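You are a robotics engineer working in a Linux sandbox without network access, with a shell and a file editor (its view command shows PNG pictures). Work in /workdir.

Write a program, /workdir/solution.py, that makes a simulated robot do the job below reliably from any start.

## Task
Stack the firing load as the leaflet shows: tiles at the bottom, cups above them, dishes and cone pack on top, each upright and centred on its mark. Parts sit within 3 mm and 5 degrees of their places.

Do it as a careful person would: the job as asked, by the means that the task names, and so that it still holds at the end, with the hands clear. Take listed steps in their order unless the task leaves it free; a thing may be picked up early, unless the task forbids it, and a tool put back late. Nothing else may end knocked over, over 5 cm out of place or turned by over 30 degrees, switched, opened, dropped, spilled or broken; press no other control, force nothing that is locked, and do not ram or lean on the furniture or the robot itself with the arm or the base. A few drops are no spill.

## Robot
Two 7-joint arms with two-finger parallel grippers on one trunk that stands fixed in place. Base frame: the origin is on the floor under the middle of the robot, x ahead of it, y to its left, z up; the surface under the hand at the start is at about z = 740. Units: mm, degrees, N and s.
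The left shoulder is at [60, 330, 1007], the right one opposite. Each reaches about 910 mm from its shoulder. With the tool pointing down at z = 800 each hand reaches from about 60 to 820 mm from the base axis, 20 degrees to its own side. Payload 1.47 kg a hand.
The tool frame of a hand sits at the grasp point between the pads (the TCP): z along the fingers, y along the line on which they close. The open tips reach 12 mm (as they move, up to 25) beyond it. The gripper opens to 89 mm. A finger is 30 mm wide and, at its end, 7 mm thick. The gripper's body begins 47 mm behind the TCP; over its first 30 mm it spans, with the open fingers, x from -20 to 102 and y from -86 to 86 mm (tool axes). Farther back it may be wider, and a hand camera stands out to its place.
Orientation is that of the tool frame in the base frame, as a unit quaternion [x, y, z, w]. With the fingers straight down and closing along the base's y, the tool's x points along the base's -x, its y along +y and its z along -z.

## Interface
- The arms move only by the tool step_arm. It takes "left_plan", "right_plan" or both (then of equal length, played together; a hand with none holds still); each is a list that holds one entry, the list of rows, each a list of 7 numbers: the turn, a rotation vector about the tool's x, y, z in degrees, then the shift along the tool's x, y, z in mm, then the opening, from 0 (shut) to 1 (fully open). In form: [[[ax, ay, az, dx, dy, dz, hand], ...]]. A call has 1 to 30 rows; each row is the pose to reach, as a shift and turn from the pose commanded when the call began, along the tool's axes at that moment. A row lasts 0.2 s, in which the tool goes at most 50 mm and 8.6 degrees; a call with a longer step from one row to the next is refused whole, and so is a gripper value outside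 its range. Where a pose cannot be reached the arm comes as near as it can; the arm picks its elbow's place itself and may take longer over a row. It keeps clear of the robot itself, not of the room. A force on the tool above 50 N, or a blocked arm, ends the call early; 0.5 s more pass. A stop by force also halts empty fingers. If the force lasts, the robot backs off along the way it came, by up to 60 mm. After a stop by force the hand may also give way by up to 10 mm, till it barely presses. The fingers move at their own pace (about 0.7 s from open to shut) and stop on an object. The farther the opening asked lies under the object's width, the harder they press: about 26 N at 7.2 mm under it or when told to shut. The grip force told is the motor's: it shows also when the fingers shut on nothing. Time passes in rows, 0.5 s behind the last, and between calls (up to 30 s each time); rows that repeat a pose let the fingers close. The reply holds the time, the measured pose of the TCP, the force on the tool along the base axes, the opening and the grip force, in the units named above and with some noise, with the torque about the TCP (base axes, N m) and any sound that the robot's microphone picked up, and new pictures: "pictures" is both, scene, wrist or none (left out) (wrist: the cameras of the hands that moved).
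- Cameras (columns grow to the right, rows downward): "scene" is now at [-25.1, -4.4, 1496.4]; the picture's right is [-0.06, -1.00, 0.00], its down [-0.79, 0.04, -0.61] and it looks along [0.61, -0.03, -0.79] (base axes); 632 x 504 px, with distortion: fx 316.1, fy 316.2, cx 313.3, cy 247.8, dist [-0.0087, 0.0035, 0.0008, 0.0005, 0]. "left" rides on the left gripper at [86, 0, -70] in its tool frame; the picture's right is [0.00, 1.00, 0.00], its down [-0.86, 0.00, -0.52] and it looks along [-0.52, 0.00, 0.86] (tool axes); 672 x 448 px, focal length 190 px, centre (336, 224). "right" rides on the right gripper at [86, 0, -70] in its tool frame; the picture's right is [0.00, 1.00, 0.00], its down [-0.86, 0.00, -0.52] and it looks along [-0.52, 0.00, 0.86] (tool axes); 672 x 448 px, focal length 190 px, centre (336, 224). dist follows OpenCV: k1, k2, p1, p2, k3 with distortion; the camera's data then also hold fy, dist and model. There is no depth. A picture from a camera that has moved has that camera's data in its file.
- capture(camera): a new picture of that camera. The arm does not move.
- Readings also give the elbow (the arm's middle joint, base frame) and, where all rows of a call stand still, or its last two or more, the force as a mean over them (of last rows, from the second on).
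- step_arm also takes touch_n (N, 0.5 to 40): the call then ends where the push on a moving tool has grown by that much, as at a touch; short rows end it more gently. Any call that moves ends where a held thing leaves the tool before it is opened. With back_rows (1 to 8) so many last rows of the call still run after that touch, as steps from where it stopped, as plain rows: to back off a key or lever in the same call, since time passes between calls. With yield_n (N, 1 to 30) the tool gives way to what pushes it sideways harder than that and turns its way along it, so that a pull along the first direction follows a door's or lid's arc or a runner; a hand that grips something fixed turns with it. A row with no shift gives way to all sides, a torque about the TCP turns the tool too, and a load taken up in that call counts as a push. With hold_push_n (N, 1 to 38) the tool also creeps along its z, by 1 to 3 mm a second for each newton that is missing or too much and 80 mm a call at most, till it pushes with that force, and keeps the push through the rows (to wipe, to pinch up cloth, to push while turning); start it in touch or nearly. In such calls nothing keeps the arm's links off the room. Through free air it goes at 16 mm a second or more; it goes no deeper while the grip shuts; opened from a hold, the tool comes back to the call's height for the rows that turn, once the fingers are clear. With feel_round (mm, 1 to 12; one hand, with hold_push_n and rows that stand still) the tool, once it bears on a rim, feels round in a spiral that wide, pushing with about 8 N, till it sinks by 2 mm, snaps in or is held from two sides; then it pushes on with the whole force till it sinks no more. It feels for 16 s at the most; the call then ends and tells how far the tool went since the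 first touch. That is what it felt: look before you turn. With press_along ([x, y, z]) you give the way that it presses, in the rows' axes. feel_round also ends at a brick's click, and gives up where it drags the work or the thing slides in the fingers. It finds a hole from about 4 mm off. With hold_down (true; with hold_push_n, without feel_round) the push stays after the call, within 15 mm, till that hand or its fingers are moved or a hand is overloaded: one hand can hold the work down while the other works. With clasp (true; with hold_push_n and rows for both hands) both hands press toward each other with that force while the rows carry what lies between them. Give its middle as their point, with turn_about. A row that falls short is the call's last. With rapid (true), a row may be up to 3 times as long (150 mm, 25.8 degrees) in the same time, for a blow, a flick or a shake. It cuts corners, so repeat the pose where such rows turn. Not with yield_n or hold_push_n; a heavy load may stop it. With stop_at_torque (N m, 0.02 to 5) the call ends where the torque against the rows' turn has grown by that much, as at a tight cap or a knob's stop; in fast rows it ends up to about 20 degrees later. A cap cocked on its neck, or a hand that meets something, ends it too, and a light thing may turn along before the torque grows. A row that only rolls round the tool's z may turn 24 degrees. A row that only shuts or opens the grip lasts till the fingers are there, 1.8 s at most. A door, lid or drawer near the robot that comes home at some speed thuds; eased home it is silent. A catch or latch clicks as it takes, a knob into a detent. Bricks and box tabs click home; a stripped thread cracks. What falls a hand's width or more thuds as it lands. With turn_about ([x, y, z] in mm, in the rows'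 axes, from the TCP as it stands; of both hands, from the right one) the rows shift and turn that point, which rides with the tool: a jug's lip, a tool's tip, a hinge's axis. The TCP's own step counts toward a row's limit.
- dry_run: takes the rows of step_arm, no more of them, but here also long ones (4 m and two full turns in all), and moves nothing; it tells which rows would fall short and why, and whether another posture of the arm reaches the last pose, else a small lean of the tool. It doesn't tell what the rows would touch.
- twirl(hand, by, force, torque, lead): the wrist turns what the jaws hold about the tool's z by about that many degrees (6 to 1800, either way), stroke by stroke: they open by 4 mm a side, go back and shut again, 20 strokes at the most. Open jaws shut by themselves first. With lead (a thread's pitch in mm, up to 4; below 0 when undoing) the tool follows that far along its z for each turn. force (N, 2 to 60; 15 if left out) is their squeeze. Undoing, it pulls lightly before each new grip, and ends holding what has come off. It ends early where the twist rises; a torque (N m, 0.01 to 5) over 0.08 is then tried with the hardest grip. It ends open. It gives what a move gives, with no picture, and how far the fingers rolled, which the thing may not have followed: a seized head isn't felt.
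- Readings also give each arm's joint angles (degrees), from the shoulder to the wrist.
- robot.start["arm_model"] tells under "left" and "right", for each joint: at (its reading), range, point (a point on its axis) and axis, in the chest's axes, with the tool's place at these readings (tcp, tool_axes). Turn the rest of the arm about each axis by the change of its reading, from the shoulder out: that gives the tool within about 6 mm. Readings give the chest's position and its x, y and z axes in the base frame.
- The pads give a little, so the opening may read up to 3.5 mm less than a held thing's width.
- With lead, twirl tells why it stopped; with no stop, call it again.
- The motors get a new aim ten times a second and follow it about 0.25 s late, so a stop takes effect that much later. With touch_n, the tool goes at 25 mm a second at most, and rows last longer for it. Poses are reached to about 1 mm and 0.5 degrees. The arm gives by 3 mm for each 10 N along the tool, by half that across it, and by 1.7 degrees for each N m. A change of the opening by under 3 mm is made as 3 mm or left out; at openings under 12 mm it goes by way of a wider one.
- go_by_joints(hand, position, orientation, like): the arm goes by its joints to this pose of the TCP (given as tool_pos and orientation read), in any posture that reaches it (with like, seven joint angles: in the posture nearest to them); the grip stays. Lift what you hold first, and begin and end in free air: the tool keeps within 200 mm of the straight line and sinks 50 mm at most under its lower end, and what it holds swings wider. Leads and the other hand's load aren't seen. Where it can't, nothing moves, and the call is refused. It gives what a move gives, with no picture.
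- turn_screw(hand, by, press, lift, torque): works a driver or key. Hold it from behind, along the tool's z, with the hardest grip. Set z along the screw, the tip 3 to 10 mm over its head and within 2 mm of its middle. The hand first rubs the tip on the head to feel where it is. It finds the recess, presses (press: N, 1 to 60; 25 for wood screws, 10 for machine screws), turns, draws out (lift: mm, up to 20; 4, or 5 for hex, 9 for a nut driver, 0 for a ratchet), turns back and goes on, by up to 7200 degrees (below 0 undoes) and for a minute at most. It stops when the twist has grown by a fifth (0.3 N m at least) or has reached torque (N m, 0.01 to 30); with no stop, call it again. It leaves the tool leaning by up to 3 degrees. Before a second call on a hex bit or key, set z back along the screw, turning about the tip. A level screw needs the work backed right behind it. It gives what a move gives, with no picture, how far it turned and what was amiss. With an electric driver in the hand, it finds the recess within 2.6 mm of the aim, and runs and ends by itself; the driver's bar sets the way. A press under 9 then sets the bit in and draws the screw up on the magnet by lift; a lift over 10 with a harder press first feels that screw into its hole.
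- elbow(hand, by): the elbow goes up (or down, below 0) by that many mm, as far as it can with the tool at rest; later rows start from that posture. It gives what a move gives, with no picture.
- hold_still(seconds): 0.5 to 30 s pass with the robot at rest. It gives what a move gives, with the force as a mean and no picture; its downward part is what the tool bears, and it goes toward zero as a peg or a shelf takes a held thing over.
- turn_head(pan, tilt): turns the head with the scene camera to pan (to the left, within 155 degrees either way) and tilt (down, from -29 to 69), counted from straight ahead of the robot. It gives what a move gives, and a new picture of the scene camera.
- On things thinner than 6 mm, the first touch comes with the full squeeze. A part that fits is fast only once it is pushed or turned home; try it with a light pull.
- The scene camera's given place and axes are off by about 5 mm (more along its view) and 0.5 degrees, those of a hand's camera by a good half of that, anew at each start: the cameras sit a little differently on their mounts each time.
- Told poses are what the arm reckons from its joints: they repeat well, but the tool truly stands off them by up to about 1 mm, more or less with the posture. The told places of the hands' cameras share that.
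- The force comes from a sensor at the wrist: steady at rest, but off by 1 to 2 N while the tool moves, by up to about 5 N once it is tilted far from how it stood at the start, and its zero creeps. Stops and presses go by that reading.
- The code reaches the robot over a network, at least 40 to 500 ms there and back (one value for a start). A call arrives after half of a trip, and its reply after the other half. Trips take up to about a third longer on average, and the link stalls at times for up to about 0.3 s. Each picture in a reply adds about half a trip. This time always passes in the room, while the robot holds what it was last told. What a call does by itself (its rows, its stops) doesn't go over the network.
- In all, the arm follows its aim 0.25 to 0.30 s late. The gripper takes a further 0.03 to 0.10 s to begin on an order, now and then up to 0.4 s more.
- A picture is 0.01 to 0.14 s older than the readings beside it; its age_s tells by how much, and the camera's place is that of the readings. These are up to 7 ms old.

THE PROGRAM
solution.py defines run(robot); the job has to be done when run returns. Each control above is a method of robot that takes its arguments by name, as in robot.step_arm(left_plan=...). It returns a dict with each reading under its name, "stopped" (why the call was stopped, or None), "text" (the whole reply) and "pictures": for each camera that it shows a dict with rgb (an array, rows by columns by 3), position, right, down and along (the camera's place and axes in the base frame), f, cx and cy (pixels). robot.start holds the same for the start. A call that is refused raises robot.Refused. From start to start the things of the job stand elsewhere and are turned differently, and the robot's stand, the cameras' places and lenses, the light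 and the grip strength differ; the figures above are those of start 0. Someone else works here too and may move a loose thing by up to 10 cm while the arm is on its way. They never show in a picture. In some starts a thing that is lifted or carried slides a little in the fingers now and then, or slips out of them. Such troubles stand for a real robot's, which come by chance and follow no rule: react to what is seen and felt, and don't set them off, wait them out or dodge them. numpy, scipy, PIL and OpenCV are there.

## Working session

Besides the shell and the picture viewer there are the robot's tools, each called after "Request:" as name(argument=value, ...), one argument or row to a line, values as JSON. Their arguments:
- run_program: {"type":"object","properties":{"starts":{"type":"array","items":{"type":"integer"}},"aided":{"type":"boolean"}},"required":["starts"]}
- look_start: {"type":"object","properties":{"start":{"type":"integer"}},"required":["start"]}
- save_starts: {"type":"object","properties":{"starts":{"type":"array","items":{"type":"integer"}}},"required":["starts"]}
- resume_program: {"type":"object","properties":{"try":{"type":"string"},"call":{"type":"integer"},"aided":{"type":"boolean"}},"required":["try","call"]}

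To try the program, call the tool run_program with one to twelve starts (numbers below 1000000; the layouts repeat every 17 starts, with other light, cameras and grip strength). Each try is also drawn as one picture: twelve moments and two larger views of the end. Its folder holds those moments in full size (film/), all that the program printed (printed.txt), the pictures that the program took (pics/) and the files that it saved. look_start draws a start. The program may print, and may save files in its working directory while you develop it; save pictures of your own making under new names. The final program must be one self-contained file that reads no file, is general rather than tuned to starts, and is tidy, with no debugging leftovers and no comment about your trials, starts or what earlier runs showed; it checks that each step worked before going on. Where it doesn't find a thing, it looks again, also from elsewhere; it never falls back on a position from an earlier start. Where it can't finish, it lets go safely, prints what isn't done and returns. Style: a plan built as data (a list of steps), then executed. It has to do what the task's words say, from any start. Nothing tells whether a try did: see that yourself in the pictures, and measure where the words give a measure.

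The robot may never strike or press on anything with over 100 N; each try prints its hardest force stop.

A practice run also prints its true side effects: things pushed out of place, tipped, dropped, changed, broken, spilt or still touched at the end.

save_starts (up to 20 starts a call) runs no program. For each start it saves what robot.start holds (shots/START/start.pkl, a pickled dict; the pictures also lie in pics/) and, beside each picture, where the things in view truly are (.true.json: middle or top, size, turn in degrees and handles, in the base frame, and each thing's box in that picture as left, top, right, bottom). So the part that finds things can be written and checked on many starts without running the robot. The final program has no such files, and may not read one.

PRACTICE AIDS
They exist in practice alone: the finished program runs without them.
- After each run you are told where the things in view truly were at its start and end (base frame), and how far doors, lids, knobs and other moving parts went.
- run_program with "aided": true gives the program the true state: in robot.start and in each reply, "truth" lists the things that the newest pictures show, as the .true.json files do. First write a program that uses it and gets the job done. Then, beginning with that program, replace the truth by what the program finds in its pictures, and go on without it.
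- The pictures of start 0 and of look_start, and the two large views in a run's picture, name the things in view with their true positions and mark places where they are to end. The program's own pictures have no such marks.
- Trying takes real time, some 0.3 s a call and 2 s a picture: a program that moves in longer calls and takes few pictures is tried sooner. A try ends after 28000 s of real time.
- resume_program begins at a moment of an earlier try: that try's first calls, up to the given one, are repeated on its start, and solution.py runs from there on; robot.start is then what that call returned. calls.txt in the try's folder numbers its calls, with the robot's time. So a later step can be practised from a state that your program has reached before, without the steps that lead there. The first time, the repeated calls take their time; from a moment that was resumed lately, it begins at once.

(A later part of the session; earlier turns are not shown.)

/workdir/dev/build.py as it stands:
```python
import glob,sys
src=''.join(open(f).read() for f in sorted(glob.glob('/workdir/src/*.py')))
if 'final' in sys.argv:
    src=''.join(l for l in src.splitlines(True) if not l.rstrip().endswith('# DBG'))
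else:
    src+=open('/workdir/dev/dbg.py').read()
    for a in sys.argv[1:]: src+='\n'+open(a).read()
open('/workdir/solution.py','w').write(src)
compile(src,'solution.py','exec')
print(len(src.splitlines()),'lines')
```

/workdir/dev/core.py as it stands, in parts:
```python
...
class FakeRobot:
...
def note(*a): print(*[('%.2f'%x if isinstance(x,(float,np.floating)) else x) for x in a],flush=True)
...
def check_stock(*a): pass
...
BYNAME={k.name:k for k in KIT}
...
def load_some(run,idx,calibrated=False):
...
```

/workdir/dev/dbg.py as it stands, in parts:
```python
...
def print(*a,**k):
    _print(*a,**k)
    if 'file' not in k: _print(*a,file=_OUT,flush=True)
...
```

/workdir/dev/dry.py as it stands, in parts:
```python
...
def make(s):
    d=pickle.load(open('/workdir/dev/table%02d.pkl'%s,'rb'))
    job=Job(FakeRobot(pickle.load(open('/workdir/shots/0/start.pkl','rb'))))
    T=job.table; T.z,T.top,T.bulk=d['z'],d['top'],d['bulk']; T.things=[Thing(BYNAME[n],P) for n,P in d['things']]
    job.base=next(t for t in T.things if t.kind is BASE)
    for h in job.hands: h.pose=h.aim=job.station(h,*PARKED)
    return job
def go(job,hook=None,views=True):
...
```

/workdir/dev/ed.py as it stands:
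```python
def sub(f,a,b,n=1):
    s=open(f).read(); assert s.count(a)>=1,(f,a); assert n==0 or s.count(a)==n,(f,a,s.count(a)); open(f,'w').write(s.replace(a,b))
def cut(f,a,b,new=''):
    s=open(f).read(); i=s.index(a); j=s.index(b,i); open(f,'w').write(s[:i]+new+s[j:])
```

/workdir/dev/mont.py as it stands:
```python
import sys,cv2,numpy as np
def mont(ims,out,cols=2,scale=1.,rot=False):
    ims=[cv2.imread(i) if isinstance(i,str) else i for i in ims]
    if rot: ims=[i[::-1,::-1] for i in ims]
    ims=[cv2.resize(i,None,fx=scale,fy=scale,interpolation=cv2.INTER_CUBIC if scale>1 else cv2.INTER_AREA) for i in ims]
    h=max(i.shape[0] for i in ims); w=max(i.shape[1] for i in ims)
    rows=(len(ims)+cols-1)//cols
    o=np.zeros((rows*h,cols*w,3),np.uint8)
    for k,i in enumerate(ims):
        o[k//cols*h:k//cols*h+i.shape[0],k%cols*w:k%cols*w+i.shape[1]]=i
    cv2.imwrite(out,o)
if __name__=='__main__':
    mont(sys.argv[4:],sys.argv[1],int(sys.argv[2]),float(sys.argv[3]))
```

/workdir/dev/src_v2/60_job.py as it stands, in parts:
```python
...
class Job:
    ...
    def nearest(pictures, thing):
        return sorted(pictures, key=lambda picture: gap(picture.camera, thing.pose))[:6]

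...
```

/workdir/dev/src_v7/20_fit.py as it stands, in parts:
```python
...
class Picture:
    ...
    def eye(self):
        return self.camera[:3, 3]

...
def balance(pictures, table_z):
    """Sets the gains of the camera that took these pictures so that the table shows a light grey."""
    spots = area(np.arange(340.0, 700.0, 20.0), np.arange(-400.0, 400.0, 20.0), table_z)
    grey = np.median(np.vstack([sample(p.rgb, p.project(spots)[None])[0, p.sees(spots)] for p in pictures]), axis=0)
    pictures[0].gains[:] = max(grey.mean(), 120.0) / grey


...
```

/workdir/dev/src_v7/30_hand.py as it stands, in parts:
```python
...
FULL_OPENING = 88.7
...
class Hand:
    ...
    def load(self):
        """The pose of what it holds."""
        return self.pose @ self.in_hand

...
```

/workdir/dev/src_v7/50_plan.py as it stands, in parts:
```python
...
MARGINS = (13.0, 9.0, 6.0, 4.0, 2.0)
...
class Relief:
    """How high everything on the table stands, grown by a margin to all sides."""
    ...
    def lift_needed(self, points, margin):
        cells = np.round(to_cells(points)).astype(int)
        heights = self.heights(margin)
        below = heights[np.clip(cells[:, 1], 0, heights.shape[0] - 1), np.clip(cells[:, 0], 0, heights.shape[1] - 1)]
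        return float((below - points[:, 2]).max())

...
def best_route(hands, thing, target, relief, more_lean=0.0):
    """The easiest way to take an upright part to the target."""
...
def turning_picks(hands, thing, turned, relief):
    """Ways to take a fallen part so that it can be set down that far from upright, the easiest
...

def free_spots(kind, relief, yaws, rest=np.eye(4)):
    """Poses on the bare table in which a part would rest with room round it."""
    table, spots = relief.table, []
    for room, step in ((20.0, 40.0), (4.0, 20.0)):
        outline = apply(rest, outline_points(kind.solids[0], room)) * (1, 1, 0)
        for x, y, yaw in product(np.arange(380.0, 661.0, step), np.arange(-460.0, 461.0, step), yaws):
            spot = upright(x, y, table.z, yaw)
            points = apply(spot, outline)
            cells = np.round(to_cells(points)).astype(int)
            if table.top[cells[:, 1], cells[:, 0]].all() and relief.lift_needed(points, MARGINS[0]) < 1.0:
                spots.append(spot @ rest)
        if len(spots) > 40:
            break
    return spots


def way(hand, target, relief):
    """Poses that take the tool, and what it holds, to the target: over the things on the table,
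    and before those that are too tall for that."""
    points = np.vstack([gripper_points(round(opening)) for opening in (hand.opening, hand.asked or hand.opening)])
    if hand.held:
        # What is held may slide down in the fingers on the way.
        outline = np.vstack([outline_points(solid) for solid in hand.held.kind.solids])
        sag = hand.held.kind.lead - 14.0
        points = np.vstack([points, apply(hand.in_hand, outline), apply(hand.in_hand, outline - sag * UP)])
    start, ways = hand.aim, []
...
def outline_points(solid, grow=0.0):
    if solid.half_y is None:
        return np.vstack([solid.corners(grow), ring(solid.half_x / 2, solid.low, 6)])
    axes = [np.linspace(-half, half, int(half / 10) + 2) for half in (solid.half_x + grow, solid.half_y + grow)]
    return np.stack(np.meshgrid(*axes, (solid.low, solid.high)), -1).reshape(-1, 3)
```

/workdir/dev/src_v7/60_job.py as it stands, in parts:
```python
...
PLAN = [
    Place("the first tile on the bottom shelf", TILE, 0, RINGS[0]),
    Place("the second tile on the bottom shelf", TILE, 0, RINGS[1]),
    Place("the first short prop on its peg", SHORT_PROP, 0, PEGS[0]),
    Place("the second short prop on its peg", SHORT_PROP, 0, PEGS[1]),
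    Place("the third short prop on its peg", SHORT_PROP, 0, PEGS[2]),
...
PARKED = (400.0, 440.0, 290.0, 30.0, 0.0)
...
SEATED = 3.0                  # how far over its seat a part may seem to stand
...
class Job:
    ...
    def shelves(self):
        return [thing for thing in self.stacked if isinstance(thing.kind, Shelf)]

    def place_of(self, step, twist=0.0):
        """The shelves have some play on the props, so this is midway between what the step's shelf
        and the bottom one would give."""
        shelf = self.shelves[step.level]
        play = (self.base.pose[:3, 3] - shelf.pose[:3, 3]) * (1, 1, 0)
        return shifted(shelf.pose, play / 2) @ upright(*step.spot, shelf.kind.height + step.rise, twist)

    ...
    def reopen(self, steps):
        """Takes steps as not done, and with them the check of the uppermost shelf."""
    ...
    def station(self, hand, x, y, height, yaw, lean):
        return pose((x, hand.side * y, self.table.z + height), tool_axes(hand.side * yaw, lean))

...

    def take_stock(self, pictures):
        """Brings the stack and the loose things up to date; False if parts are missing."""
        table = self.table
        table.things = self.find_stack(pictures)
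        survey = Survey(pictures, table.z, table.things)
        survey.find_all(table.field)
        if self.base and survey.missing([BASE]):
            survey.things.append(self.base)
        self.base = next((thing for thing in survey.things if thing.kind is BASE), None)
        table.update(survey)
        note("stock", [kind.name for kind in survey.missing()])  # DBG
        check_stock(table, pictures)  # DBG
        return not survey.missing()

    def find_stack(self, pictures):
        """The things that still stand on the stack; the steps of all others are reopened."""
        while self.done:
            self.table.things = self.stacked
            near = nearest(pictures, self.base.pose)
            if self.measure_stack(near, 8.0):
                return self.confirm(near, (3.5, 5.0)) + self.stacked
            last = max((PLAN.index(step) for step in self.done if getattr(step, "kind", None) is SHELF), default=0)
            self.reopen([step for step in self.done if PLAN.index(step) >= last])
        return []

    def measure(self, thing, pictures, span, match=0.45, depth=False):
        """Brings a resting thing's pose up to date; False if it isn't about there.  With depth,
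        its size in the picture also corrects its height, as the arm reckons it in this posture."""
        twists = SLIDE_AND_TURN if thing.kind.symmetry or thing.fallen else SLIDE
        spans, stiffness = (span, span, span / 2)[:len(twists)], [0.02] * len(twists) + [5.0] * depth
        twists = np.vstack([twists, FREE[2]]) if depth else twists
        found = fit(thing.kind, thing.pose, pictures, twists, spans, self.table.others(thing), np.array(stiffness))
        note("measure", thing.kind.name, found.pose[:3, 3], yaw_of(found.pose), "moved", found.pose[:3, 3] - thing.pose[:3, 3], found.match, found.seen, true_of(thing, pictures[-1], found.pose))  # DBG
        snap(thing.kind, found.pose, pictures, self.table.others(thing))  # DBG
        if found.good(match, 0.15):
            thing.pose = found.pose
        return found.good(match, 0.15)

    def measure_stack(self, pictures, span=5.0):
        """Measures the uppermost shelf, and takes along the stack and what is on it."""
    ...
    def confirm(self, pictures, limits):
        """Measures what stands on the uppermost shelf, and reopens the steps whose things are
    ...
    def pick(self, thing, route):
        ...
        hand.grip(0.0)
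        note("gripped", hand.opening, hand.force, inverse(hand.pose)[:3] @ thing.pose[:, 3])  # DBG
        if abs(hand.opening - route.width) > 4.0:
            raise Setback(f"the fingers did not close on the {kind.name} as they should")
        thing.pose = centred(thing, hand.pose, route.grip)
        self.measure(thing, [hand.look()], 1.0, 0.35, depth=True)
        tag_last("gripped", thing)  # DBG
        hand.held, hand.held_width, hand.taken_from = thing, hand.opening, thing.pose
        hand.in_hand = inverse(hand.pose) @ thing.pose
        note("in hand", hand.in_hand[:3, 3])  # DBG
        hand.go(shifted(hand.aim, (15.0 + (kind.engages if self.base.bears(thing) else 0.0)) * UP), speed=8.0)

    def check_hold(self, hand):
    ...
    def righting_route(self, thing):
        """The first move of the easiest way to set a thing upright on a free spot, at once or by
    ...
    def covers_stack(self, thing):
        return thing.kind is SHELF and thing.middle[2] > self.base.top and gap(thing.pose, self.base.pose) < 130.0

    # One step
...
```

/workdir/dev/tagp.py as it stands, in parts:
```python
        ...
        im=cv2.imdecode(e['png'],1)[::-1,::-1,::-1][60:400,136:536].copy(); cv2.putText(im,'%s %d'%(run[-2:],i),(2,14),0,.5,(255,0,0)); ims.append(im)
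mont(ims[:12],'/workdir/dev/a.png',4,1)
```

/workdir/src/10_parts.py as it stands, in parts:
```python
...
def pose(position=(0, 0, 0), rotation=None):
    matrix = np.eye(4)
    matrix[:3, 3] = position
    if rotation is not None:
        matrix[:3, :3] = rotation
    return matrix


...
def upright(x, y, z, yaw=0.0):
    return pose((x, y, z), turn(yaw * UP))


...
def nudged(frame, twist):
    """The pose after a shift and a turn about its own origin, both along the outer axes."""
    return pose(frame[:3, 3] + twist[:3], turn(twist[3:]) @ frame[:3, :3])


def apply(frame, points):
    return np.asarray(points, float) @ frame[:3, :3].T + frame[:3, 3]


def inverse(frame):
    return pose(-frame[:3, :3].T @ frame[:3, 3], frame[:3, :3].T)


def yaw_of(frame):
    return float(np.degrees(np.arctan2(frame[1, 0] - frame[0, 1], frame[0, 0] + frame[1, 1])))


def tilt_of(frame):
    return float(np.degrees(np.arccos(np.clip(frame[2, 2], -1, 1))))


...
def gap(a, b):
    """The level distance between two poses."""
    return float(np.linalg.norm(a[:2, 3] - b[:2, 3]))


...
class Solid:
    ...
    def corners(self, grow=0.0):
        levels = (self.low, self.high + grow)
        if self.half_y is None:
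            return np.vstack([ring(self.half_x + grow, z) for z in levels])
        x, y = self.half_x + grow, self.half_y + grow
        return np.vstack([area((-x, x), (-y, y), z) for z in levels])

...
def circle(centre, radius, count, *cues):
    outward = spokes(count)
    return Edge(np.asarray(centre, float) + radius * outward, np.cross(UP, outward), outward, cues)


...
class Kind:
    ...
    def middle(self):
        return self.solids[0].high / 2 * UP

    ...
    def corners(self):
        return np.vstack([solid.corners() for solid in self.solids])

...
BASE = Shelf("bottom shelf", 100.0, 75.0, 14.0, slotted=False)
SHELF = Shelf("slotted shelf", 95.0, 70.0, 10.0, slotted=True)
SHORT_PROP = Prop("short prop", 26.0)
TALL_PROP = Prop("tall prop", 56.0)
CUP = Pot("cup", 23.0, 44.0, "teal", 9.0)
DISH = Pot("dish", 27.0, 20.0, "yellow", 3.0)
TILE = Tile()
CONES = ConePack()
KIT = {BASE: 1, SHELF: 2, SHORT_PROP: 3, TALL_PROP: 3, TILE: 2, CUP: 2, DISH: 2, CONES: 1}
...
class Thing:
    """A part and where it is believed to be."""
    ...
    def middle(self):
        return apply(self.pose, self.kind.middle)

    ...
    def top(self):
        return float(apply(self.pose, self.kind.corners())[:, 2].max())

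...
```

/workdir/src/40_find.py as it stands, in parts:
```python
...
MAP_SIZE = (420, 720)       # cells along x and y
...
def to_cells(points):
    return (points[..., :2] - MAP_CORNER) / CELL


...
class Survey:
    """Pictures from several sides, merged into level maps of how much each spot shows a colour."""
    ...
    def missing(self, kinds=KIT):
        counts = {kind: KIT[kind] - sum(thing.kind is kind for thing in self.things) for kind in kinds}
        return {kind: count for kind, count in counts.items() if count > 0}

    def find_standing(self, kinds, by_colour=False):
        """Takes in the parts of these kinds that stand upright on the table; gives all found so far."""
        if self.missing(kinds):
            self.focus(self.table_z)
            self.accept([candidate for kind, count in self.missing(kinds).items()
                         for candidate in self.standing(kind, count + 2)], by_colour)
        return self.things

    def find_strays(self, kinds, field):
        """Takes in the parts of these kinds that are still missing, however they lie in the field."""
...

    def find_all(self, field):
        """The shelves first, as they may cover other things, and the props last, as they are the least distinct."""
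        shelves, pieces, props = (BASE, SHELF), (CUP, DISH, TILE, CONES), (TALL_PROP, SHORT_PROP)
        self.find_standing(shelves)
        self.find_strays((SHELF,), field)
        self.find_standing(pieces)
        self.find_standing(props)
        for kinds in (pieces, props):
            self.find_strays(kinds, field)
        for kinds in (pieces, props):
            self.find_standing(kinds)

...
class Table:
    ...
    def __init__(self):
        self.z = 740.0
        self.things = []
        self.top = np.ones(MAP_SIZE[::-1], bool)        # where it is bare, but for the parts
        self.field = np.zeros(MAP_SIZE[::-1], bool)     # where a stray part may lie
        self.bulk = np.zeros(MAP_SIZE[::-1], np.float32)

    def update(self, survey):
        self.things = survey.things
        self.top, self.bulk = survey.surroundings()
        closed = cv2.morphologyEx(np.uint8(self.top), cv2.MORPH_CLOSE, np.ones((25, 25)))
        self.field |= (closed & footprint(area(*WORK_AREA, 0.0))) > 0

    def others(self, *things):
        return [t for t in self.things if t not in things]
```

```bash
cd /workdir; cat dev/core.py; cat dev/dry.py | head -80; grep -c . runs/030_start326/calls.txt; sed -n 130,215p runs/030_start326/calls.txt | cut -c1-150
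```

```text
import glob,sys,os
_ns=globals()
for _f in sorted(glob.glob('/workdir/src/*.py')):
    exec(compile(open(_f).read(),_f,'exec'),_ns)
import pickle
sys.path.insert(0,'/workdir/dev')
from mont import mont
def overlay(pic,kind,frame,others=(),half=None,size=396,flip=True):
    u,v=pic.project(apply(frame,[0,0,kind.height/2]))
    if half is None: half=int(max(20,1.25*np.abs(pic.project(apply(frame,np.vstack([s.corners() for s in kind.solids])))-(u,v)).max()))
    half=min(half,300)
    s=size/(2*half); u0,v0=u-half,v-half
    M=np.array([[s,0,-u0*s],[0,s,-v0*s]])
    im=cv2.warpAffine(np.ascontiguousarray(pic.rgb[:,:,::-1]),M,(size,size),flags=cv2.INTER_CUBIC)
    t=Trace(pic,kind,frame,others,3.)
    if len(t.local):
        off,w=t.peaks(1.)
        for p,o,ww in zip(t.pixels,off,w):
            q=(p-(u0,v0))*s
            cv2.circle(im,(int(q[0]*16),int(q[1]*16)),20,(0,255,0) if abs(o)<.9 and ww>.4 else (0,0,255),-1,cv2.LINE_AA,4)
    return np.ascontiguousarray(im[::-1,::-1]) if flip else im
import json
KINDS={'bottom kiln shelf':BASE,'slotted kiln shelf':SHELF,'short kiln prop':SHORT_PROP,'tall kiln prop':TALL_PROP,'unfired pink tile':TILE,'unfired teal cup':CUP,'unfired yellow dish':DISH,'cone pack':CONES}
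def true_things(s):
    from lay import truth
    return [Thing(KINDS[t['name']],upright(t['centre'][0],t['centre'][1],740,t['yaw'])) for t in truth(s)]
class FakeRobot:
    class Refused(Exception): pass
    def __init__(s,start): s.start=start
def start_pics(s):
    d=pickle.load(open(f'/workdir/shots/{s}/start.pkl','rb')); r=FakeRobot(d)
    return [Hand(r,h).picture(d['pictures'][h]) for h in('left','right')]+[Picture(d['pictures']['scene'],np.zeros(6),np.ones(3),())]
SHOTS=sorted(int(x) for x in os.listdir('/workdir/shots'))
np.set_printoptions(precision=2,suppress=True,linewidth=200)
def note(*a): print(*[('%.2f'%x if isinstance(x,(float,np.floating)) else x) for x in a],flush=True)
def snap(*a,**k): pass
def tag(p,*a): return p
def tag_last(*a): pass
def tag_all(*a): pass
def true_of(*a): return ''
def check_stock(*a): pass
def true_hold(*a): pass
def report(*a): pass
BYNAME={k.name:k for k in KIT}
def _rgb(run,i,e):
    if 'png' in e: return cv2.imdecode(e['png'],1)
    fs=sorted((x for x in glob.glob(run+'/pics/*.png') if '/000_' not in x),key=lambda x:int(os.path.basename(x).split('_')[0]))
    return np.ascontiguousarray(cv2.imread(fs[i])[:,:,::-1])
def load_log(run):
    d=pickle.load(open(run+'/log.pkl','rb')); r=FakeRobot(pickle.load(open('/workdir/shots/0/start.pkl','rb')))
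    H={h:Hand(r,h) for h in('left','right')}; out=[]
    for i,e in enumerate(d['log']):
        h=H[e['hand']]; h.pose,h.opening=e['tool'],e['opening']; T=e['told']
        p=h.picture(dict(rgb=_rgb(run,i,e),f=e['focal'][0],cx=336,cy=224,position=T[:3,3],right=T[:3,0],down=T[:3,1],along=T[:3,2]))
        p.entry=e; p.index=i; p.things=[Thing(BYNAME[n],P) for n,P,s in e['things']]; out.append(p); h.mount[:]=e['mount']
    return out,H
def load_some(run,idx,calibrated=False):
    d=pickle.load(open(run+'/log.pkl','rb')); r=FakeRobot(pickle.load(open('/workdir/shots/0/start.pkl','rb')))
    H={h:Hand(r,h) for h in('left','right')}; out=[]
    for i in idx:
        e=d['log'][i]
        h=H[e['hand']]; h.pose,h.opening=e['tool'],e['opening']; T=e['told']
        p=h.picture(dict(rgb=_rgb(run,i,e),f=e['focal'][0],cx=336,cy=224,position=T[:3,3],right=T[:3,0],down=T[:3,1],along=T[:3,2]))
        p.entry=e; p.index=i; p.truth=e.get('truth'); p.things=[Thing(BYNAME[n],P) for n,P,s in e['things']]; out.append(p)
        if calibrated: h.mount[:]=e['mount']
    return out,H
def survey_runs():
    return sorted(glob.glob('/workdir/runs/010_*')+glob.glob('/workdir/runs/011_*'),key=lambda r:int(r.split('start')[-1]))
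import sys; sys.path.insert(0,'/workdir/dev')
from core import *
import core,time
L=[]
core.note=lambda *a:L.append(a)
def play(self,frames,**o):
    ok=True
    if 'touch_n' in o and self.held and o['touch_n']<8: frames=[shifted(frames[-1],8*UP)]; ok=False
    self.pose=self.aim=frames[-1]; self.stopped=None
    self.opening=self.asked if self.asked>0 else W[0]
    sp=min(self.spare_reach(f) for f in frames)
    if sp<0: print('   REACH',self.name,round(sp),frames[-1][:3,3])
    if self.held: H.append(max((f@self.in_hand)[2,3] for f in frames)-740)
    return ok
W=[0];H=[]
Hand.play=play; Hand.look=lambda s:None; Hand.cramped=False; Hand.reaches=lambda *a:True
Job.measure=lambda *a,**k:True
Job.check_hold=lambda *a:None
Job.confirm=lambda *a:[]
_pick=Job.pick
def pick(self,thing,route):
    W[0]=route.width; H.clear(); _pick(self,thing,route)
Job.pick=pick
def make(s):
    d=pickle.load(open('/workdir/dev/table%02d.pkl'%s,'rb'))
    job=Job(FakeRobot(pickle.load(open('/workdir/shots/0/start.pkl','rb'))))
    T=job.table; T.z,T.top,T.bulk=d['z'],d['top'],d['bulk']; T.things=[Thing(BYNAME[n],P) for n,P in d['things']]
    job.base=next(t for t in T.things if t.kind is BASE)
    for h in job.hands: h.pose=h.aim=job.station(h,*PARKED)
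    return job
def go(job,hook=None,views=True):
    out=[]; n=0
    try:
        while len(job.done)<len(PLAN):
            n+=1
            if n>40: raise Setback('endless')
            step=next(x for x in PLAN if x not in job.done); L.clear()
            if hook: hook(job,step)
            job.place(step) if isinstance(step,Place) else job.review(step)
            for a in L:
                if a[0]=='=====': out.append('%s%.1f/%d/h%d'%(a[2][0],a[3],a[4],max(H)))
            if views and step.words.startswith('the check'): job.look_round(VIEWS); job.look_round(OTHER_VIEWS)
    except Setback as e: print('SETBACK',step.words,e)
    return out
if __name__=='__main__':
  for s in [int(a) for a in sys.argv[1:]]:
    t0=time.process_time(); out=go(make(s))
    print(s,'%.0fs'%(time.process_time()-t0),*out)
649
130 326.2 s step_arm
131 326.7 s capture
132 328.5 s step_arm
133 328.9 s capture
134 330.7 s step_arm
135 334.4 s step_arm
136 335.8 s step_arm
137 337.5 s step_arm
138 339.6 s step_arm
139 345.3 s step_arm
140 348.8 s step_arm
141 349.2 s capture
142 354.1 s step_arm
143 354.5 s capture
144 360.3 s step_arm
145 360.8 s capture
146 366.2 s step_arm
147 366.6 s capture
148 373.8 s step_arm
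149 375.8 s step_arm
150 376.2 s capture
151 382.9 s step_arm
152 383.3 s capture
153 389.2 s step_arm
154 392.8 s step_arm
155 393.2 s capture
156 397.9 s step_arm
157 398.3 s capture
158 404.2 s step_arm
159 404.7 s capture
160 410.1 s step_arm
161 410.6 s capture
162 417.9 s step_arm
163 419.9 s step_arm
164 420.4 s capture
165 427.0 s step_arm
166 427.5 s capture
167 463.3 s step_arm
168 466.6 s step_arm
169 467.1 s capture
170 473.0 s step_arm
171 473.5 s capture
172 478.9 s step_arm
173 479.4 s capture
174 486.7 s step_arm
175 488.7 s step_arm
176 489.1 s capture
177 494.6 s step_arm
178 498.0 s step_arm
179 498.4 s capture
180 504.3 s step_arm
181 504.8 s capture
182 510.3 s step_arm
183 510.7 s capture
184 517.9 s step_arm
185 519.5 s step_arm
186 519.9 s capture
187 555.3 s step_arm
188 558.4 s step_arm
189 558.9 s capture
190 564.0 s step_arm
191 564.4 s capture
192 570.3 s step_arm
193 570.7 s capture
194 576.3 s step_arm
195 576.7 s capture
196 584.0 s step_arm
197 586.1 s step_arm
198 586.5 s capture
199 593.3 s step_arm
200 593.7 s capture
201 599.6 s step_arm
202 602.5 s step_arm
203 603.0 s capture
204 607.7 s step_arm
205 608.1 s capture
206 614.0 s step_arm
207 614.4 s capture
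208 619.9 s step_arm
209 620.3 s capture
210 627.6 s step_arm
211 629.6 s step_arm
212 630.0 s capture
213 636.7 s step_arm
214 637.2 s capture
215 673.0 s step_arm
```

```bash
cd /workdir; cat > dev/replay.py <<'E'
"""replay.py RUN FIRST LAST: take_stock on pictures FIRST..LAST with the state logged at FIRST"""
import sys; sys.path.insert(0,'/workdir/dev')
from core import *
import core
cv2.setNumThreads(1)
def state(run,first,last,quiet=True,done_n=None):
    if quiet: core.note=lambda *a:None
    P0,H0=load_some(run,range(12),True)
    P,H=load_some(run,range(first,last+1),True)
    job=Job(FakeRobot(pickle.load(open('/workdir/shots/0/start.pkl','rb'))))
    job.hands=list(H.values()); job.calibrated=True
    e=P[0].entry; job.table.z=e['z']
    for h in H: H0[h].mount[:]=H[h].mount; balance([p for p in P0 if p.entry['hand']==h],e['z']); H[h].gains[:]=H0[h].gains
    job.take_stock(P0)
    things=[(Thing(BYNAME[n],T),s) for n,T,s in e['things']]
    job.table.things=[t for t,s in things]
    job.base=next(t for t,s in things if t.kind is BASE)
    pool=[t for t,s in things if s and t is not job.base]
    for step in PLAN:
        if isinstance(step,Review):
            if all(x in job.done for x in PLAN[:PLAN.index(step)]): job.done[step]=None
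            continue
        if step.level>=len(job.shelves): break
        c=[t for t in pool if t.kind is step.kind and np.linalg.norm(t.pose[:3,3]-job.place_of(step)[:3,3])<5]
        if c: job.done[step]=c[0]
    for h in job.hands: h.pose=h.aim=job.station(h,*PARKED); h.eased=True; h.opening=FULL_OPENING
    return job,P
def draw(job,path='/workdir/dev/a.png',spots=()):
    T=job.table
    im=np.dstack([np.uint8(T.top)*90]*3); im[...,2]=np.maximum(im[...,2],np.uint8(np.clip(T.bulk*2+60*(T.bulk>0),0,255)))
    for t in T.things:
        cv2.polylines(im,[cv2.convexHull(np.round(to_cells(apply(t.pose,t.kind.corners()))).astype(np.int32))],True,(0,255,0))
    for s in spots: cv2.circle(im,tuple(int(v) for v in to_cells(s[:3,3])),1,(255,255,0),-1)
    cv2.imwrite(path,cv2.resize(im.transpose(1,0,2)[::-1,::-1],None,fx=1.7,fy=1.7,interpolation=cv2.INTER_NEAREST))
if __name__=='__main__':
    job,P=state(sys.argv[1],int(sys.argv[2]),int(sys.argv[3]))
    print(len(job.done))
    job.take_stock(P)
    for t in job.table.things: print(t.kind.name,t.middle,round(tilt_of(t.pose)))
    sh=[t for t in job.table.things if job.covers_stack(t) and t not in job.stacked]
    spots=[]
    for t in sh:
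        R=Relief(job.table,[t])
        print('picks',len(turning_picks(job.hands,t,0.0,R)))
        spots=free_spots(SHELF,R,np.arange(0,360,30.)); print('spots',len(spots))
    draw(job,spots=spots)
E
OMP_NUM_THREADS=1 python3 dev/replay.py runs/030_start326 48 67
```

```text
6
To be done again: the first tile on the bottom shelf.
To be done again: the second tile on the bottom shelf.
To be done again: the first short prop on its peg.
To be done again: the second short prop on its peg.
To be done again: the third short prop on its peg.
To be done again: the check of the bottom shelf.
slotted shelf [711.38 210.3  745.3 ] 0
slotted shelf [ 644.15 -102.57  801.25] 0
cone pack [526.75  77.37 746.3 ] 0
cup [ 519.88 -152.57  762.3 ] 0
dish [ 491.18 -420.72  750.3 ] 0
cup [ 568.67 -296.39  762.3 ] 0
dish [ 575.44 -390.84  750.3 ] 0
tall prop [473.85 136.21 768.3 ] 0
tall prop [512.56 320.65 768.3 ] 0
tall prop [509.57 -36.62 768.3 ] 0
short prop [ 576.87 -177.07  752.3 ] 90
short prop [ 619.24 -176.17  753.3 ] 0
bottom shelf [640.18 -92.06 746.66] 0
picks 8
spots 0
```

View /workdir/dev/a.png

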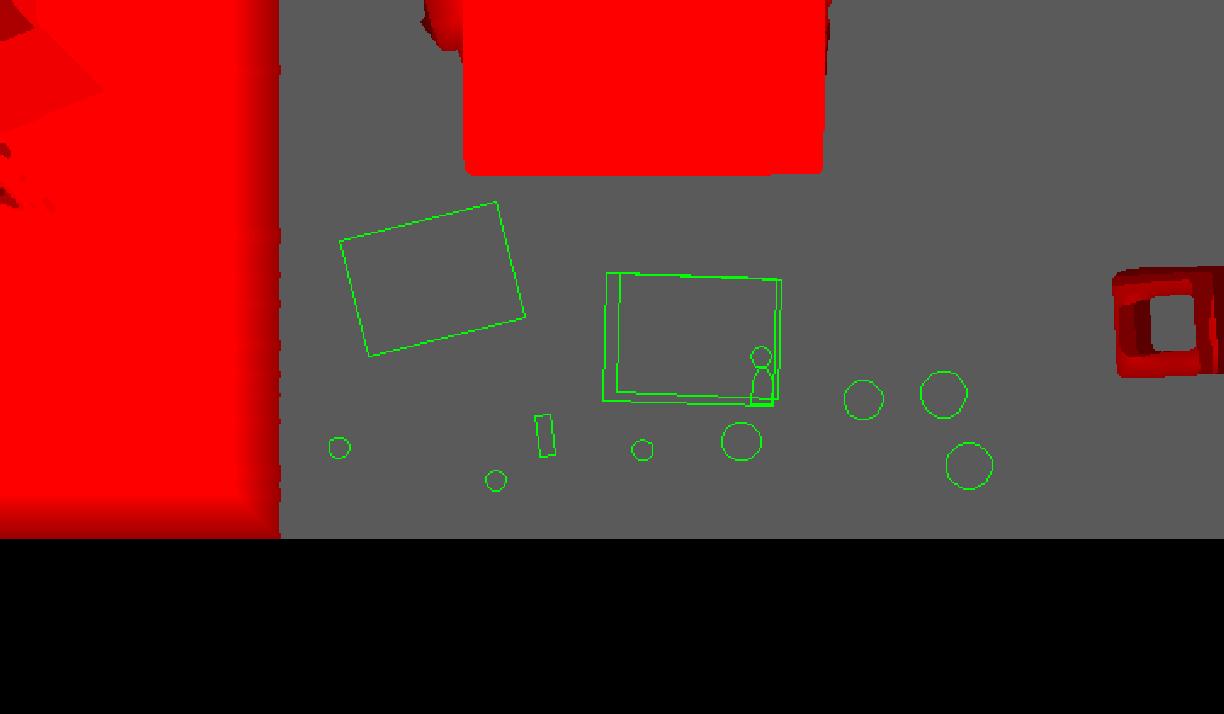

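```bash
cd /workdir; cat > dev/drycover.py <<'E'
"""for each layout: a shelf lands on the stack; is there a way to put it aside?"""
import sys; sys.path.insert(0,'/workdir/dev')
from dry import *
rng=np.random.default_rng(1)
for s in [int(a) for a in sys.argv[1:]]:
    job=make(s); out=[]; t0=time.process_time(); seen=set()
    def hook(job,step):
        if getattr(step,'kind',None) is not SHELF or step in seen: return
        seen.add(step)
        target=job.place_of(step)
        loose=[t for t in job.table.others(*job.stacked) if t.kind is SHELF]
        routes={t:best_route(job.hands,t,target,Relief(job.table,[t])) for t in loose}
        t=min(loose,key=lambda t:routes[t].cost); home=t.pose
        if hasattr(job.table,'vacated'): job.table.vacated.append(Thing(SHELF,home))
        for tw in ((5,-10,16,0,0,0),(-20,25,8,10,5,6),(30,-40,0,-8,12,-10)):
            t.pose=nudged(target,np.array(tw,float))
            r=job.righting_route(t); out.append('%.1f'%r.cost)
        t.pose=home; out.append('|')
    go(job,hook,False)
    print(s,'%.0fs'%(time.process_time()-t0),*out,flush=True)
E
export OMP_NUM_THREADS=1; (python3 dev/drycover.py 0 1 2 3 4 5 6 7 8 > /tmp/a.txt 2>&1 & python3 dev/drycover.py 9 10 11 12 13 14 15 16 > /tmp/b.txt 2>&1; wait); cat /tmp/a.txt /tmp/b.txt | grep -v SHIFT
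```

```text
Traceback (most recent call last):
  File "/workdir/dev/drycover.py", line 6, in <module>
    job=make(s); out=[]; t0=time.process_time(); seen=set()
  File "/workdir/dev/dry.py", line 25, in make
    d=pickle.load(open('/workdir/dev/table%02d.pkl'%s,'rb'))
                  ~~~~^^^^^^^^^^^^^^^^^^^^^^^^^^^^^^^^^^^^^
FileNotFoundError: [Errno 2] No such file or directory: '/workdir/dev/table00.pkl'
9 13s 1.4 4.3 2.1 | 1.2 4.1 2.1 |
10 8s 2.2 5.1 5.1 | 1.2 2.6 4.1 |
11 12s 1.8 7.9 4.7 | 1.4 7.6 5.6 |
12 13s 1.8 8.7 3.8 | 1.8 7.9 4.4 |
13 15s 2.5 4.8 inf | 2.0 3.9 inf |
14 6s 2.7 2.8 inf | 2.3 2.4 inf |
15 9s 2.8 5.5 inf | 2.6 5.5 inf |
16 9s 1.4 4.0 3.1 | 1.2 3.8 3.1 |
```

```bash
cd /workdir; python3 - <<'E'
import sys; sys.path.insert(0,'dev')
from ed import *
cut('src/60_job.py','''    def take_stock(self, pictures):''','''    def find_stack(self, pictures):''','''    def take_stock(self, pictures):
        """Brings the stack and the loose things up to date; False if parts are missing.
        While a shelf lies over the stack, what it hides is taken to be as it was."""
        table = self.table
        survey = Survey(pictures, table.z)
        covers = self.find_covers(survey)
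        survey.things = covers + (self.stacked if covers else self.find_stack(pictures))
        survey.find_shelves(table.field)
        if self.base and survey.missing([BASE]):
            survey.things.append(self.base)
        self.base = next((thing for thing in survey.things if thing.kind is BASE), None)
        survey.find_small_parts(table.field)
        table.update(survey)
        note("stock", [kind.name for kind in survey.missing()])  # DBG
        check_stock(table, pictures)  # DBG
        return not survey.missing()

    def find_covers(self, survey):
        """The loose shelves that have come to lie over the stack."""
        if not self.done or len(survey.find_standing((SHELF,))) + len(self.shelves) > KIT[SHELF]:
            return []
        survey.find_strays((SHELF,), self.table.field)
        return [thing for thing in survey.things if self.covers_stack(thing)]

''')
sub('src/60_job.py','''        return thing.kind is SHELF and thing.middle[2] > self.base.top and gap(thing.pose, self.base.pose) < 130.0
''','''        return thing.kind is SHELF and thing.middle[2] > self.shelves[-1].top + 2.0 and gap(thing.pose, self.base.pose) < 130.0
''')
cut('src/40_find.py','''    def find_all(self, field):''','''        self.find_standing(pieces)
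''','''    def find_shelves(self, field):
        self.find_standing((BASE, SHELF))
        self.find_strays((SHELF,), field)

    def find_small_parts(self, field):
        """The props come last, as they are the least distinct."""
        pieces, props = (CUP, DISH, TILE, CONES), (TALL_PROP, SHORT_PROP)
''')
sub('src/40_find.py','''        self.bulk = np.zeros(MAP_SIZE[::-1], np.float32)

''','''        self.bulk = np.zeros(MAP_SIZE[::-1], np.float32)
        self.vacated = []                               # the parts that were taken off it, as they stood

''')
sub('src/60_job.py','''        hand.in_hand = inverse(hand.pose) @ thing.pose
        note("in hand"''','''        hand.in_hand = inverse(hand.pose) @ thing.pose
        if not thing.fallen and abs(thing.pose[2, 3] - self.table.z) < SEATED:
            self.table.vacated.append(Thing(kind, thing.pose))
        note("in hand"''')
cut('src/50_plan.py','''def free_spots(''','''def way(hand''','''def free_spots(kind, relief, yaws, rest=np.eye(4)):
    """Poses on the bare table in which a part would rest with room round it, and those that parts
    of its kind have left free."""
    table = relief.table

    def free(spots, room, margin):
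        outline = apply(rest, outline_points(kind.solids[0], room)) * (1, 1, 0)
        for spot in spots:
            points = apply(spot, outline)
            cells = np.round(to_cells(points)).astype(int)
            if table.top[cells[:, 1], cells[:, 0]].all() and relief.lift_needed(points, margin) < 1.0:
                yield spot @ rest

    vacated = [upright(*thing.pose[:2, 3], table.z, yaw_of(thing.pose) + by)
               for thing in table.vacated if thing.kind is kind for by in (0.0, 180.0)]
    spots = list(free(vacated, 0.0, MARGINS[2]))
    for room, step in ((20.0, 40.0), (4.0, 20.0)):
        grid = product(np.arange(380.0, 701.0, step), np.arange(-460.0, 461.0, step), yaws)
        spots += free((upright(x, y, table.z, yaw) for x, y, yaw in grid), room, MARGINS[0])
        if len(spots) > 40:
            break
    return spots


''')
E
grep -n "find_all" -r src dev/*.py; export OMP_NUM_THREADS=1; python3 dev/replay.py runs/030_start326 48 59; ls dev/table*
```

```text
dev/det.py:15:    S.find_all(np.zeros(MAP_SIZE[::-1],bool)); n=[(t.kind.name,round(tilt_of(t.pose))) for t in S.things if t.fallen]
dev/stray.py:36:    t1=time.process_time(); S.find_all(fld)
6
slotted shelf [ 644.21 -102.72  801.64] 0
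bottom shelf [640.18 -92.06 746.66] 0
tile [641.43 -32.45 758.16] 0
tile [ 639.24 -150.9   758.16] 0
short prop [695.89 -15.7  766.66] 0
short prop [ 692.53 -170.38  766.66] 0
short prop [586.69 -90.71 766.66] 0
slotted shelf [711.38 210.3  745.3 ] 0
cone pack [526.74  77.6  746.3 ] 0
dish [ 491.71 -421.01  750.3 ] 0
cup [ 520.05 -152.59  762.3 ] 0
cup [ 569.18 -295.9   762.3 ] 0
dish [ 575.87 -390.79  750.3 ] 0
tall prop [473.94 136.25 768.3 ] 0
tall prop [512.84 320.59 768.3 ] 0
tall prop [509.57 -36.3  768.3 ] 0
picks 8
spots 26
dev/table01.pkl
dev/table02.pkl
dev/table03.pkl
dev/table04.pkl
dev/table05.pkl
dev/table06.pkl
dev/table07.pkl
dev/table08.pkl
dev/table09.pkl
dev/table10.pkl
dev/table11.pkl
dev/table12.pkl
dev/table13.pkl
dev/table14.pkl
dev/table15.pkl
dev/table16.pkl
dev/tables.py
```

```bash
cd /workdir; python3 - <<'E'
import sys; sys.path.insert(0,'dev')
from ed import *
cut('src/60_job.py','''    def take_stock(self, pictures):''','''    def measure(self, thing''','''    def take_stock(self, pictures):
        """Brings the stack and the loose things up to date; False if parts are missing."""
        table = self.table
        survey = Survey(pictures, table.z)
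        survey.things = self.find_stack(survey)
        survey.find_shelves(table.field)
        if self.base and survey.missing([BASE]):
            survey.things.append(self.base)
        self.base = next((thing for thing in survey.things if thing.kind is BASE), None)
        survey.find_small_parts(table.field)
        table.update(survey)
        note("stock", [kind.name for kind in survey.missing()])  # DBG
        check_stock(table, pictures)  # DBG
        return not survey.missing()

    def find_stack(self, survey):
        """The things that still stand on the stack; the steps of all others are reopened.  While a
        loose shelf lies over the stack, what it hides is taken to be as it was."""
        while self.done:
            covers = self.find_covers(survey)
            if covers:
                return covers + self.stacked
            self.table.things = self.stacked
            near = nearest(survey.pictures, self.base.pose)
            if self.measure_stack(near, 8.0):
                return self.confirm(near, (3.5, 5.0)) + self.stacked
            last = max((PLAN.index(step) for step in self.done if getattr(step, "kind", None) is SHELF), default=0)
            self.reopen([step for step in self.done if PLAN.index(step) >= last])
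        return []

    def find_covers(self, survey):
        """The loose shelves that have come to lie over the stack."""
        loose = KIT[SHELF] - sum(shelf.kind is SHELF for shelf in self.shelves)
        survey.things = []
        if len(survey.find_standing((SHELF,))) < loose:
            survey.find_strays((SHELF,), self.table.field)
        return [thing for thing in survey.things if self.covers_stack(thing)]

''')
sub('dev/det.py','S.find_all(np.zeros(MAP_SIZE[::-1],bool))','fld=np.zeros(MAP_SIZE[::-1],bool); S.find_shelves(fld); S.find_small_parts(fld)')
sub('dev/stray.py','S.find_all(fld)','S.find_shelves(fld); S.find_small_parts(fld)')
E
export OMP_NUM_THREADS=1; python3 dev/replay.py runs/030_start326 48 59 | tail -4;  (python3 dev/drycover.py 1 2 3 4 5 6 7 8 > /tmp/a.txt 2>&1 & python3 dev/drycover.py 9 10 11 12 13 14 15 16 > /tmp/b.txt 2>&1; wait); cat /tmp/a.txt /tmp/b.txt | grep -v SHIFT; grep -l "left the tool" runs/0[12]*/printed.txt | while read f; do echo $f; grep "left the tool" $f | cut -c1-70; done
```

```text
tall prop [512.84 320.59 768.3 ] 0
tall prop [509.57 -36.3  768.3 ] 0
picks 8
spots 26
1 30s 1.9 2.7 3.7 | 1.0 1.8 3.0 |
2 17s 2.9 3.0 inf | 1.8 2.0 inf |
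3 21s 3.5 6.5 6.5 | 3.7 6.7 7.3 |
4 18s 1.8 1.7 6.1 | 1.3 1.3 5.6 |
5 11s 1.8 5.0 2.0 | 0.9 3.8 1.3 |
6 13s 1.7 2.0 4.1 | 0.9 1.3 3.5 |
7 27s 1.7 1.9 7.6 | 1.8 1.9 6.8 |
8 15s 1.3 2.7 6.2 | 1.2 2.7 4.2 |
9 10s 1.9 4.7 2.7 | 1.2 4.1 2.1 |
10 13s 2.2 5.1 5.1 | 1.2 2.6 4.1 |
11 20s 1.8 7.9 4.7 | 1.4 7.6 5.6 |
12 26s 1.8 8.7 3.8 | 1.8 7.9 4.4 |
13 24s 2.5 4.8 inf | 2.0 3.9 inf |
14 11s 2.7 2.8 inf | 2.3 2.4 inf |
15 16s 2.8 5.5 inf | 2.6 5.5 inf |
16 14s 1.4 4.0 3.1 | 1.2 3.8 3.1 |
runs/010_start5/printed.txt
SETBACK the left hand stopped on its way: stopped in row 20 (left hand
runs/012_start37/printed.txt
SETBACK the first cup on the middle shelf - the right hand stopped on 
runs/017_start47/printed.txt
At the second tile on the bottom shelf: the right hand stopped on its 
At the middle shelf on the short props: the left hand stopped on its w
runs/017_start49/printed.txt
At the second tile on the bottom shelf: the right hand stopped on its 
runs/017_start52/printed.txt
At the second tile on the bottom shelf: the right hand stopped on its 
runs/023_start130/printed.txt
At the middle shelf on the short props: the right hand stopped on its 
```

```bash
cd /workdir; cat dev/stress.py; cat dev/final.py; python3 dev/final.py runs/030; for r in 121 122 326 90001 341 23; do python3 - <<E
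import re,collections
d=collections.defaultdict(list)
for l in open('runs/030_start$r/notes.txt'):
    m=re.match(r'(measure|hold) ([a-z ]+?) \[.*\] ([\d.]+) ([\d.]+)( [\d.]+)? \|',l)
    if m: d[m[1][0]+' '+m[2]].append(float(m[3]))
print($r,{k:sorted(v)[:3] for k,v in d.items()})
E
done
```

```text
# ---- practice: lets chosen parts go in mid-carry, to exercise the recovery
_travel=Job.travel
_S={}
def _stress_travel(self,hand,target):
    if 'rng' not in _S:
        _S['rng']=rng=np.random.default_rng(int(np.asarray(self.robot.start['pictures']['scene']['rgb'],int).sum()))
        kinds=_DROP_KINDS
        _S['kinds']=[kinds[i] for i in rng.permutation(len(kinds))[:_DROP_COUNT]]
    rng=_S['rng']
    if hand.held and hand.held.kind in _S['kinds'] and not hand.held.fallen and gap(target,hand.pose)>80:
        _S['kinds'].remove(hand.held.kind)
        frames=way(hand,target,Relief(self.table,[hand.held]))
        k=min(int(rng.integers(3,9)),len(frames)-4)
        fs=[];start=hand.aim
        for f in frames: fs+=hand.between(start,f,35.,7.5); start=f
        rows=[hand.row(f) for f in fs[:k+3]]
        for r in rows[k:]: r[6]=min(1.,(hand.held_width+10)/FULL_OPENING)
        print('LETGO',hand.held.kind.name,(fs[k]@hand.in_hand)[:3,3].round())
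        hand.read(self.robot.step_arm(**{hand.name+'_plan':[rows]})); hand.aim=hand.pose
        hand.move(shifted(hand.aim,25*UP)); hand.grip(0.)
        raise Setback('let go')
    _travel(self,hand,target)
Job.travel=_stress_travel
_DROP_KINDS=[SHORT_PROP,TALL_PROP,CUP,DISH,TILE,CONES,SHELF]; _DROP_COUNT=4
_cs=check_stock
def check_stock(table,pictures):
    _cs(table,pictures); seen=[]
    for p in pictures[::-1]:
        for t in p.truth or []:
            if t['name'] in _KINDS and not any(np.linalg.norm(np.subtract(t['centre'],o))<5 for o in seen):
                seen.append(t['centre'])
                if t['tilt']>2: print('  TILTED',t['name'],t['centre'],t['yaw'],t['tilt'],'pics',pictures[0].index,pictures[-1].index)
"""true offsets of the stacked parts, against the base and against the shelf under them (aided runs)"""
import sys; sys.path.insert(0,'/workdir/dev')
from core import *
Z={TILE:[758],SHORT_PROP:[775],SHELF:[785,851],CUP:[812],TALL_PROP:[826],DISH:[866],CONES:[874]}
SP={TILE:RINGS,SHORT_PROP:PEGS,SHELF:[(0,0)],CUP:RINGS,TALL_PROP:PEGS,DISH:RINGS,CONES:[RECTANGLE]}
def judge(T):
    b=next(t for t in T if t['name'].startswith('bottom'))
    sh=sorted([t for t in T if 'shelf' in t['name'] and np.linalg.norm(np.subtract(t['centre'],b['centre'])[:2])<10],key=lambda t:t['centre'][2])
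    out=[]
    for t in T:
        k=KINDS.get(t['name'])
        if k in (None,BASE): continue
        if min(abs(t['centre'][2]-z) for z in Z[k])>1.5: out.append((k,t['centre'][2],99,99,99)); continue
        under=[s for s in sh if s['centre'][2]<t['centre'][2]-1][-1]
        ds=[min(np.linalg.norm(apply(inverse(upright(*s['centre'],s['yaw'])),t['centre'])[:2]-p) for p in SP[k]) for s in (b,under)]
        out.append((k,t['centre'][2],*ds,abs(wrap(t['yaw']-b['yaw'],k.symmetry)) if k.symmetry else 0))
    return out
if __name__=='__main__':
  import collections; A=collections.defaultdict(list)
  for run in sorted(r for p in sys.argv[1:] for r in glob.glob('runs/%s*'%p)):
    if not os.path.exists(run+'/log.pkl') or 'is stacked' not in open(run+'/printed.txt').read(): continue
    d=pickle.load(open(run+'/log.pkl','rb'))['log']; T=[]
    for e in d[::-1]:
        for t in e['truth'] or []:
            k=KINDS.get(t['name'])
            if k and sum(KINDS[o['name']] is k for o in T)<KIT[k] and not any(o['name']==t['name'] and np.linalg.norm(np.subtract(t['centre'],o['centre']))<8 for o in T): T.append(t)
    if not T: continue
    J=judge(T)
    for k,z,a,b,y in J: A[k.name+(str(int(z>800)) if k is SHELF else '')].append((a,b,y))
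    w=max(J,key=lambda j:max(j[2:4])); print(run,len(J),'worst',w[0].name,np.round(w[1:],1),'yaw',max(j[4] for j in J))
  for k,v in A.items(): v=np.array(v); v=v[v[:,0]<50]; print('%-16s'%k,len(v),'rms',np.sqrt((v**2).mean(0)).round(2),'max',v.max(0).round(1))
121 {'m tile': [0.77, 0.79, 0.85], 'm bottom shelf': [0.85, 0.89, 0.92], 'm short prop': [0.66, 0.8, 0.81], 'h short prop': [0.73, 0.8, 0.81], 'm slotted shelf': [0.74, 0.74, 0.78], 'h slotted shelf': [0.93, 0.96, 0.96], 'm cup': [0.92, 0.93, 0.94], 'm tall prop': [0.78, 0.83, 0.86], 'h tall prop': [0.73, 0.8, 0.81], 'm cone pack': [0.61, 0.76, 0.88], 'm dish': [0.76, 0.81, 0.81]}
122 {'m tile': [0.06, 0.83, 0.86], 'm bottom shelf': [0.78, 0.84, 0.85], 'm short prop': [0.57, 0.75, 0.79], 'h short prop': [0.69, 0.72, 0.75], 'm slotted shelf': [0.82, 0.9, 0.9], 'h slotted shelf': [0.88, 0.93, 0.99], 'm cup': [0.93, 0.93, 0.95], 'm tall prop': [0.64, 0.75, 0.78], 'h tall prop': [0.75, 0.8, 0.83], 'm cone pack': [0.7, 0.77, 0.84], 'm dish': [0.94, 0.97, 0.97]}
326 {'m tile': [0.74, 0.87, 0.91], 'm bottom shelf': [0.38, 0.8, 0.88], 'm short prop': [0.74, 0.77, 0.78], 'h short prop': [0.61, 0.7, 0.75], 'm slotted shelf': [0.97, 0.99, 1.0]}
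90001 {'m tile': [0.89, 0.9, 0.9], 'm bottom shelf': [0.82, 0.83, 0.86], 'm short prop': [0.57, 0.79, 0.79], 'h short prop': [0.65, 0.66, 0.73], 'm slotted shelf': [0.8, 0.85, 0.89], 'h slotted shelf': [0.95, 0.95, 1.0], 'm cup': [0.13, 0.94, 0.94], 'm tall prop': [0.7, 0.78, 0.81], 'h tall prop': [0.58, 0.7, 0.77], 'm cone pack': [0.61, 0.73, 0.73], 'm dish': [0.94, 0.95, 0.96]}
341 {'m tile': [0.74, 0.74, 0.86], 'm bottom shelf': [0.82, 0.84, 0.85], 'm short prop': [0.71, 0.84, 0.85], 'h short prop': [0.7, 0.73, 0.85], 'm slotted shelf': [0.73, 0.74, 0.83], 'h slotted shelf': [0.85, 0.89, 0.91], 'm cup': [0.07, 0.9, 0.92], 'm tall prop': [0.7, 0.7, 0.8], 'h tall prop': [0.61, 0.63, 0.7], 'm cone pack': [0.79, 0.85, 0.89], 'm dish': [0.94, 0.95, 0.96]}
23 {'m tile': [0.81, 0.82, 0.89], 'm bottom shelf': [0.83, 0.9, 0.9], 'm short prop': [0.69, 0.72, 0.77], 'h short prop': [0.71, 0.74, 0.75], 'm slotted shelf': [0.84, 0.86, 0.88], 'h slotted shelf': [0.84, 0.86, 0.98], 'm cup': [0.9, 0.94, 0.96], 'm tall prop': [0.71, 0.82, 0.83], 'h tall prop': [0.78, 0.79, 0.83], 'm cone pack': [0.91, 0.92, 0.92], 'm dish': [0.93, 0.95, 0.95]}
```

```bash
cd /workdir; OMP_NUM_THREADS=1 python3 dev/final.py 030; python3 dev/build.py
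```

```text
runs/030_start121 15 worst tile [758.    1.5   1.5   0. ] yaw 1.0
runs/030_start122 15 worst cone pack [874.    2.3   1.    0. ] yaw 1.0
runs/030_start23 15 worst tall prop [826.    1.8   1.8   0. ] yaw 0.0
runs/030_start341 15 worst cone pack [874.    1.4   0.7   0. ] yaw 0.0
runs/030_start90001 15 worst tall prop [826.    2.2   0.8   0. ] yaw 1.0
tile             10 rms [0.96 0.96 0.55] max [1.5 1.5 1. ]
short prop       15 rms [0.94 0.94 0.  ] max [2. 2. 0.]
slotted shelf0   5 rms [0.63 0.63 0.63] max [1. 1. 1.]
cup              10 rms [1.1  0.79 0.  ] max [1.5 1.5 0. ]
tall prop        15 rms [1.23 0.91 0.  ] max [2.2 1.8 0. ]
slotted shelf1   5 rms [1.1  0.89 0.63] max [1.4 1.  1. ]
dish             10 rms [1.16 0.88 0.  ] max [2.2 1.3 0. ]
cone pack        5 rms [1.33 1.13 0.  ] max [2.3 1.6 0. ]
2299 lines
```

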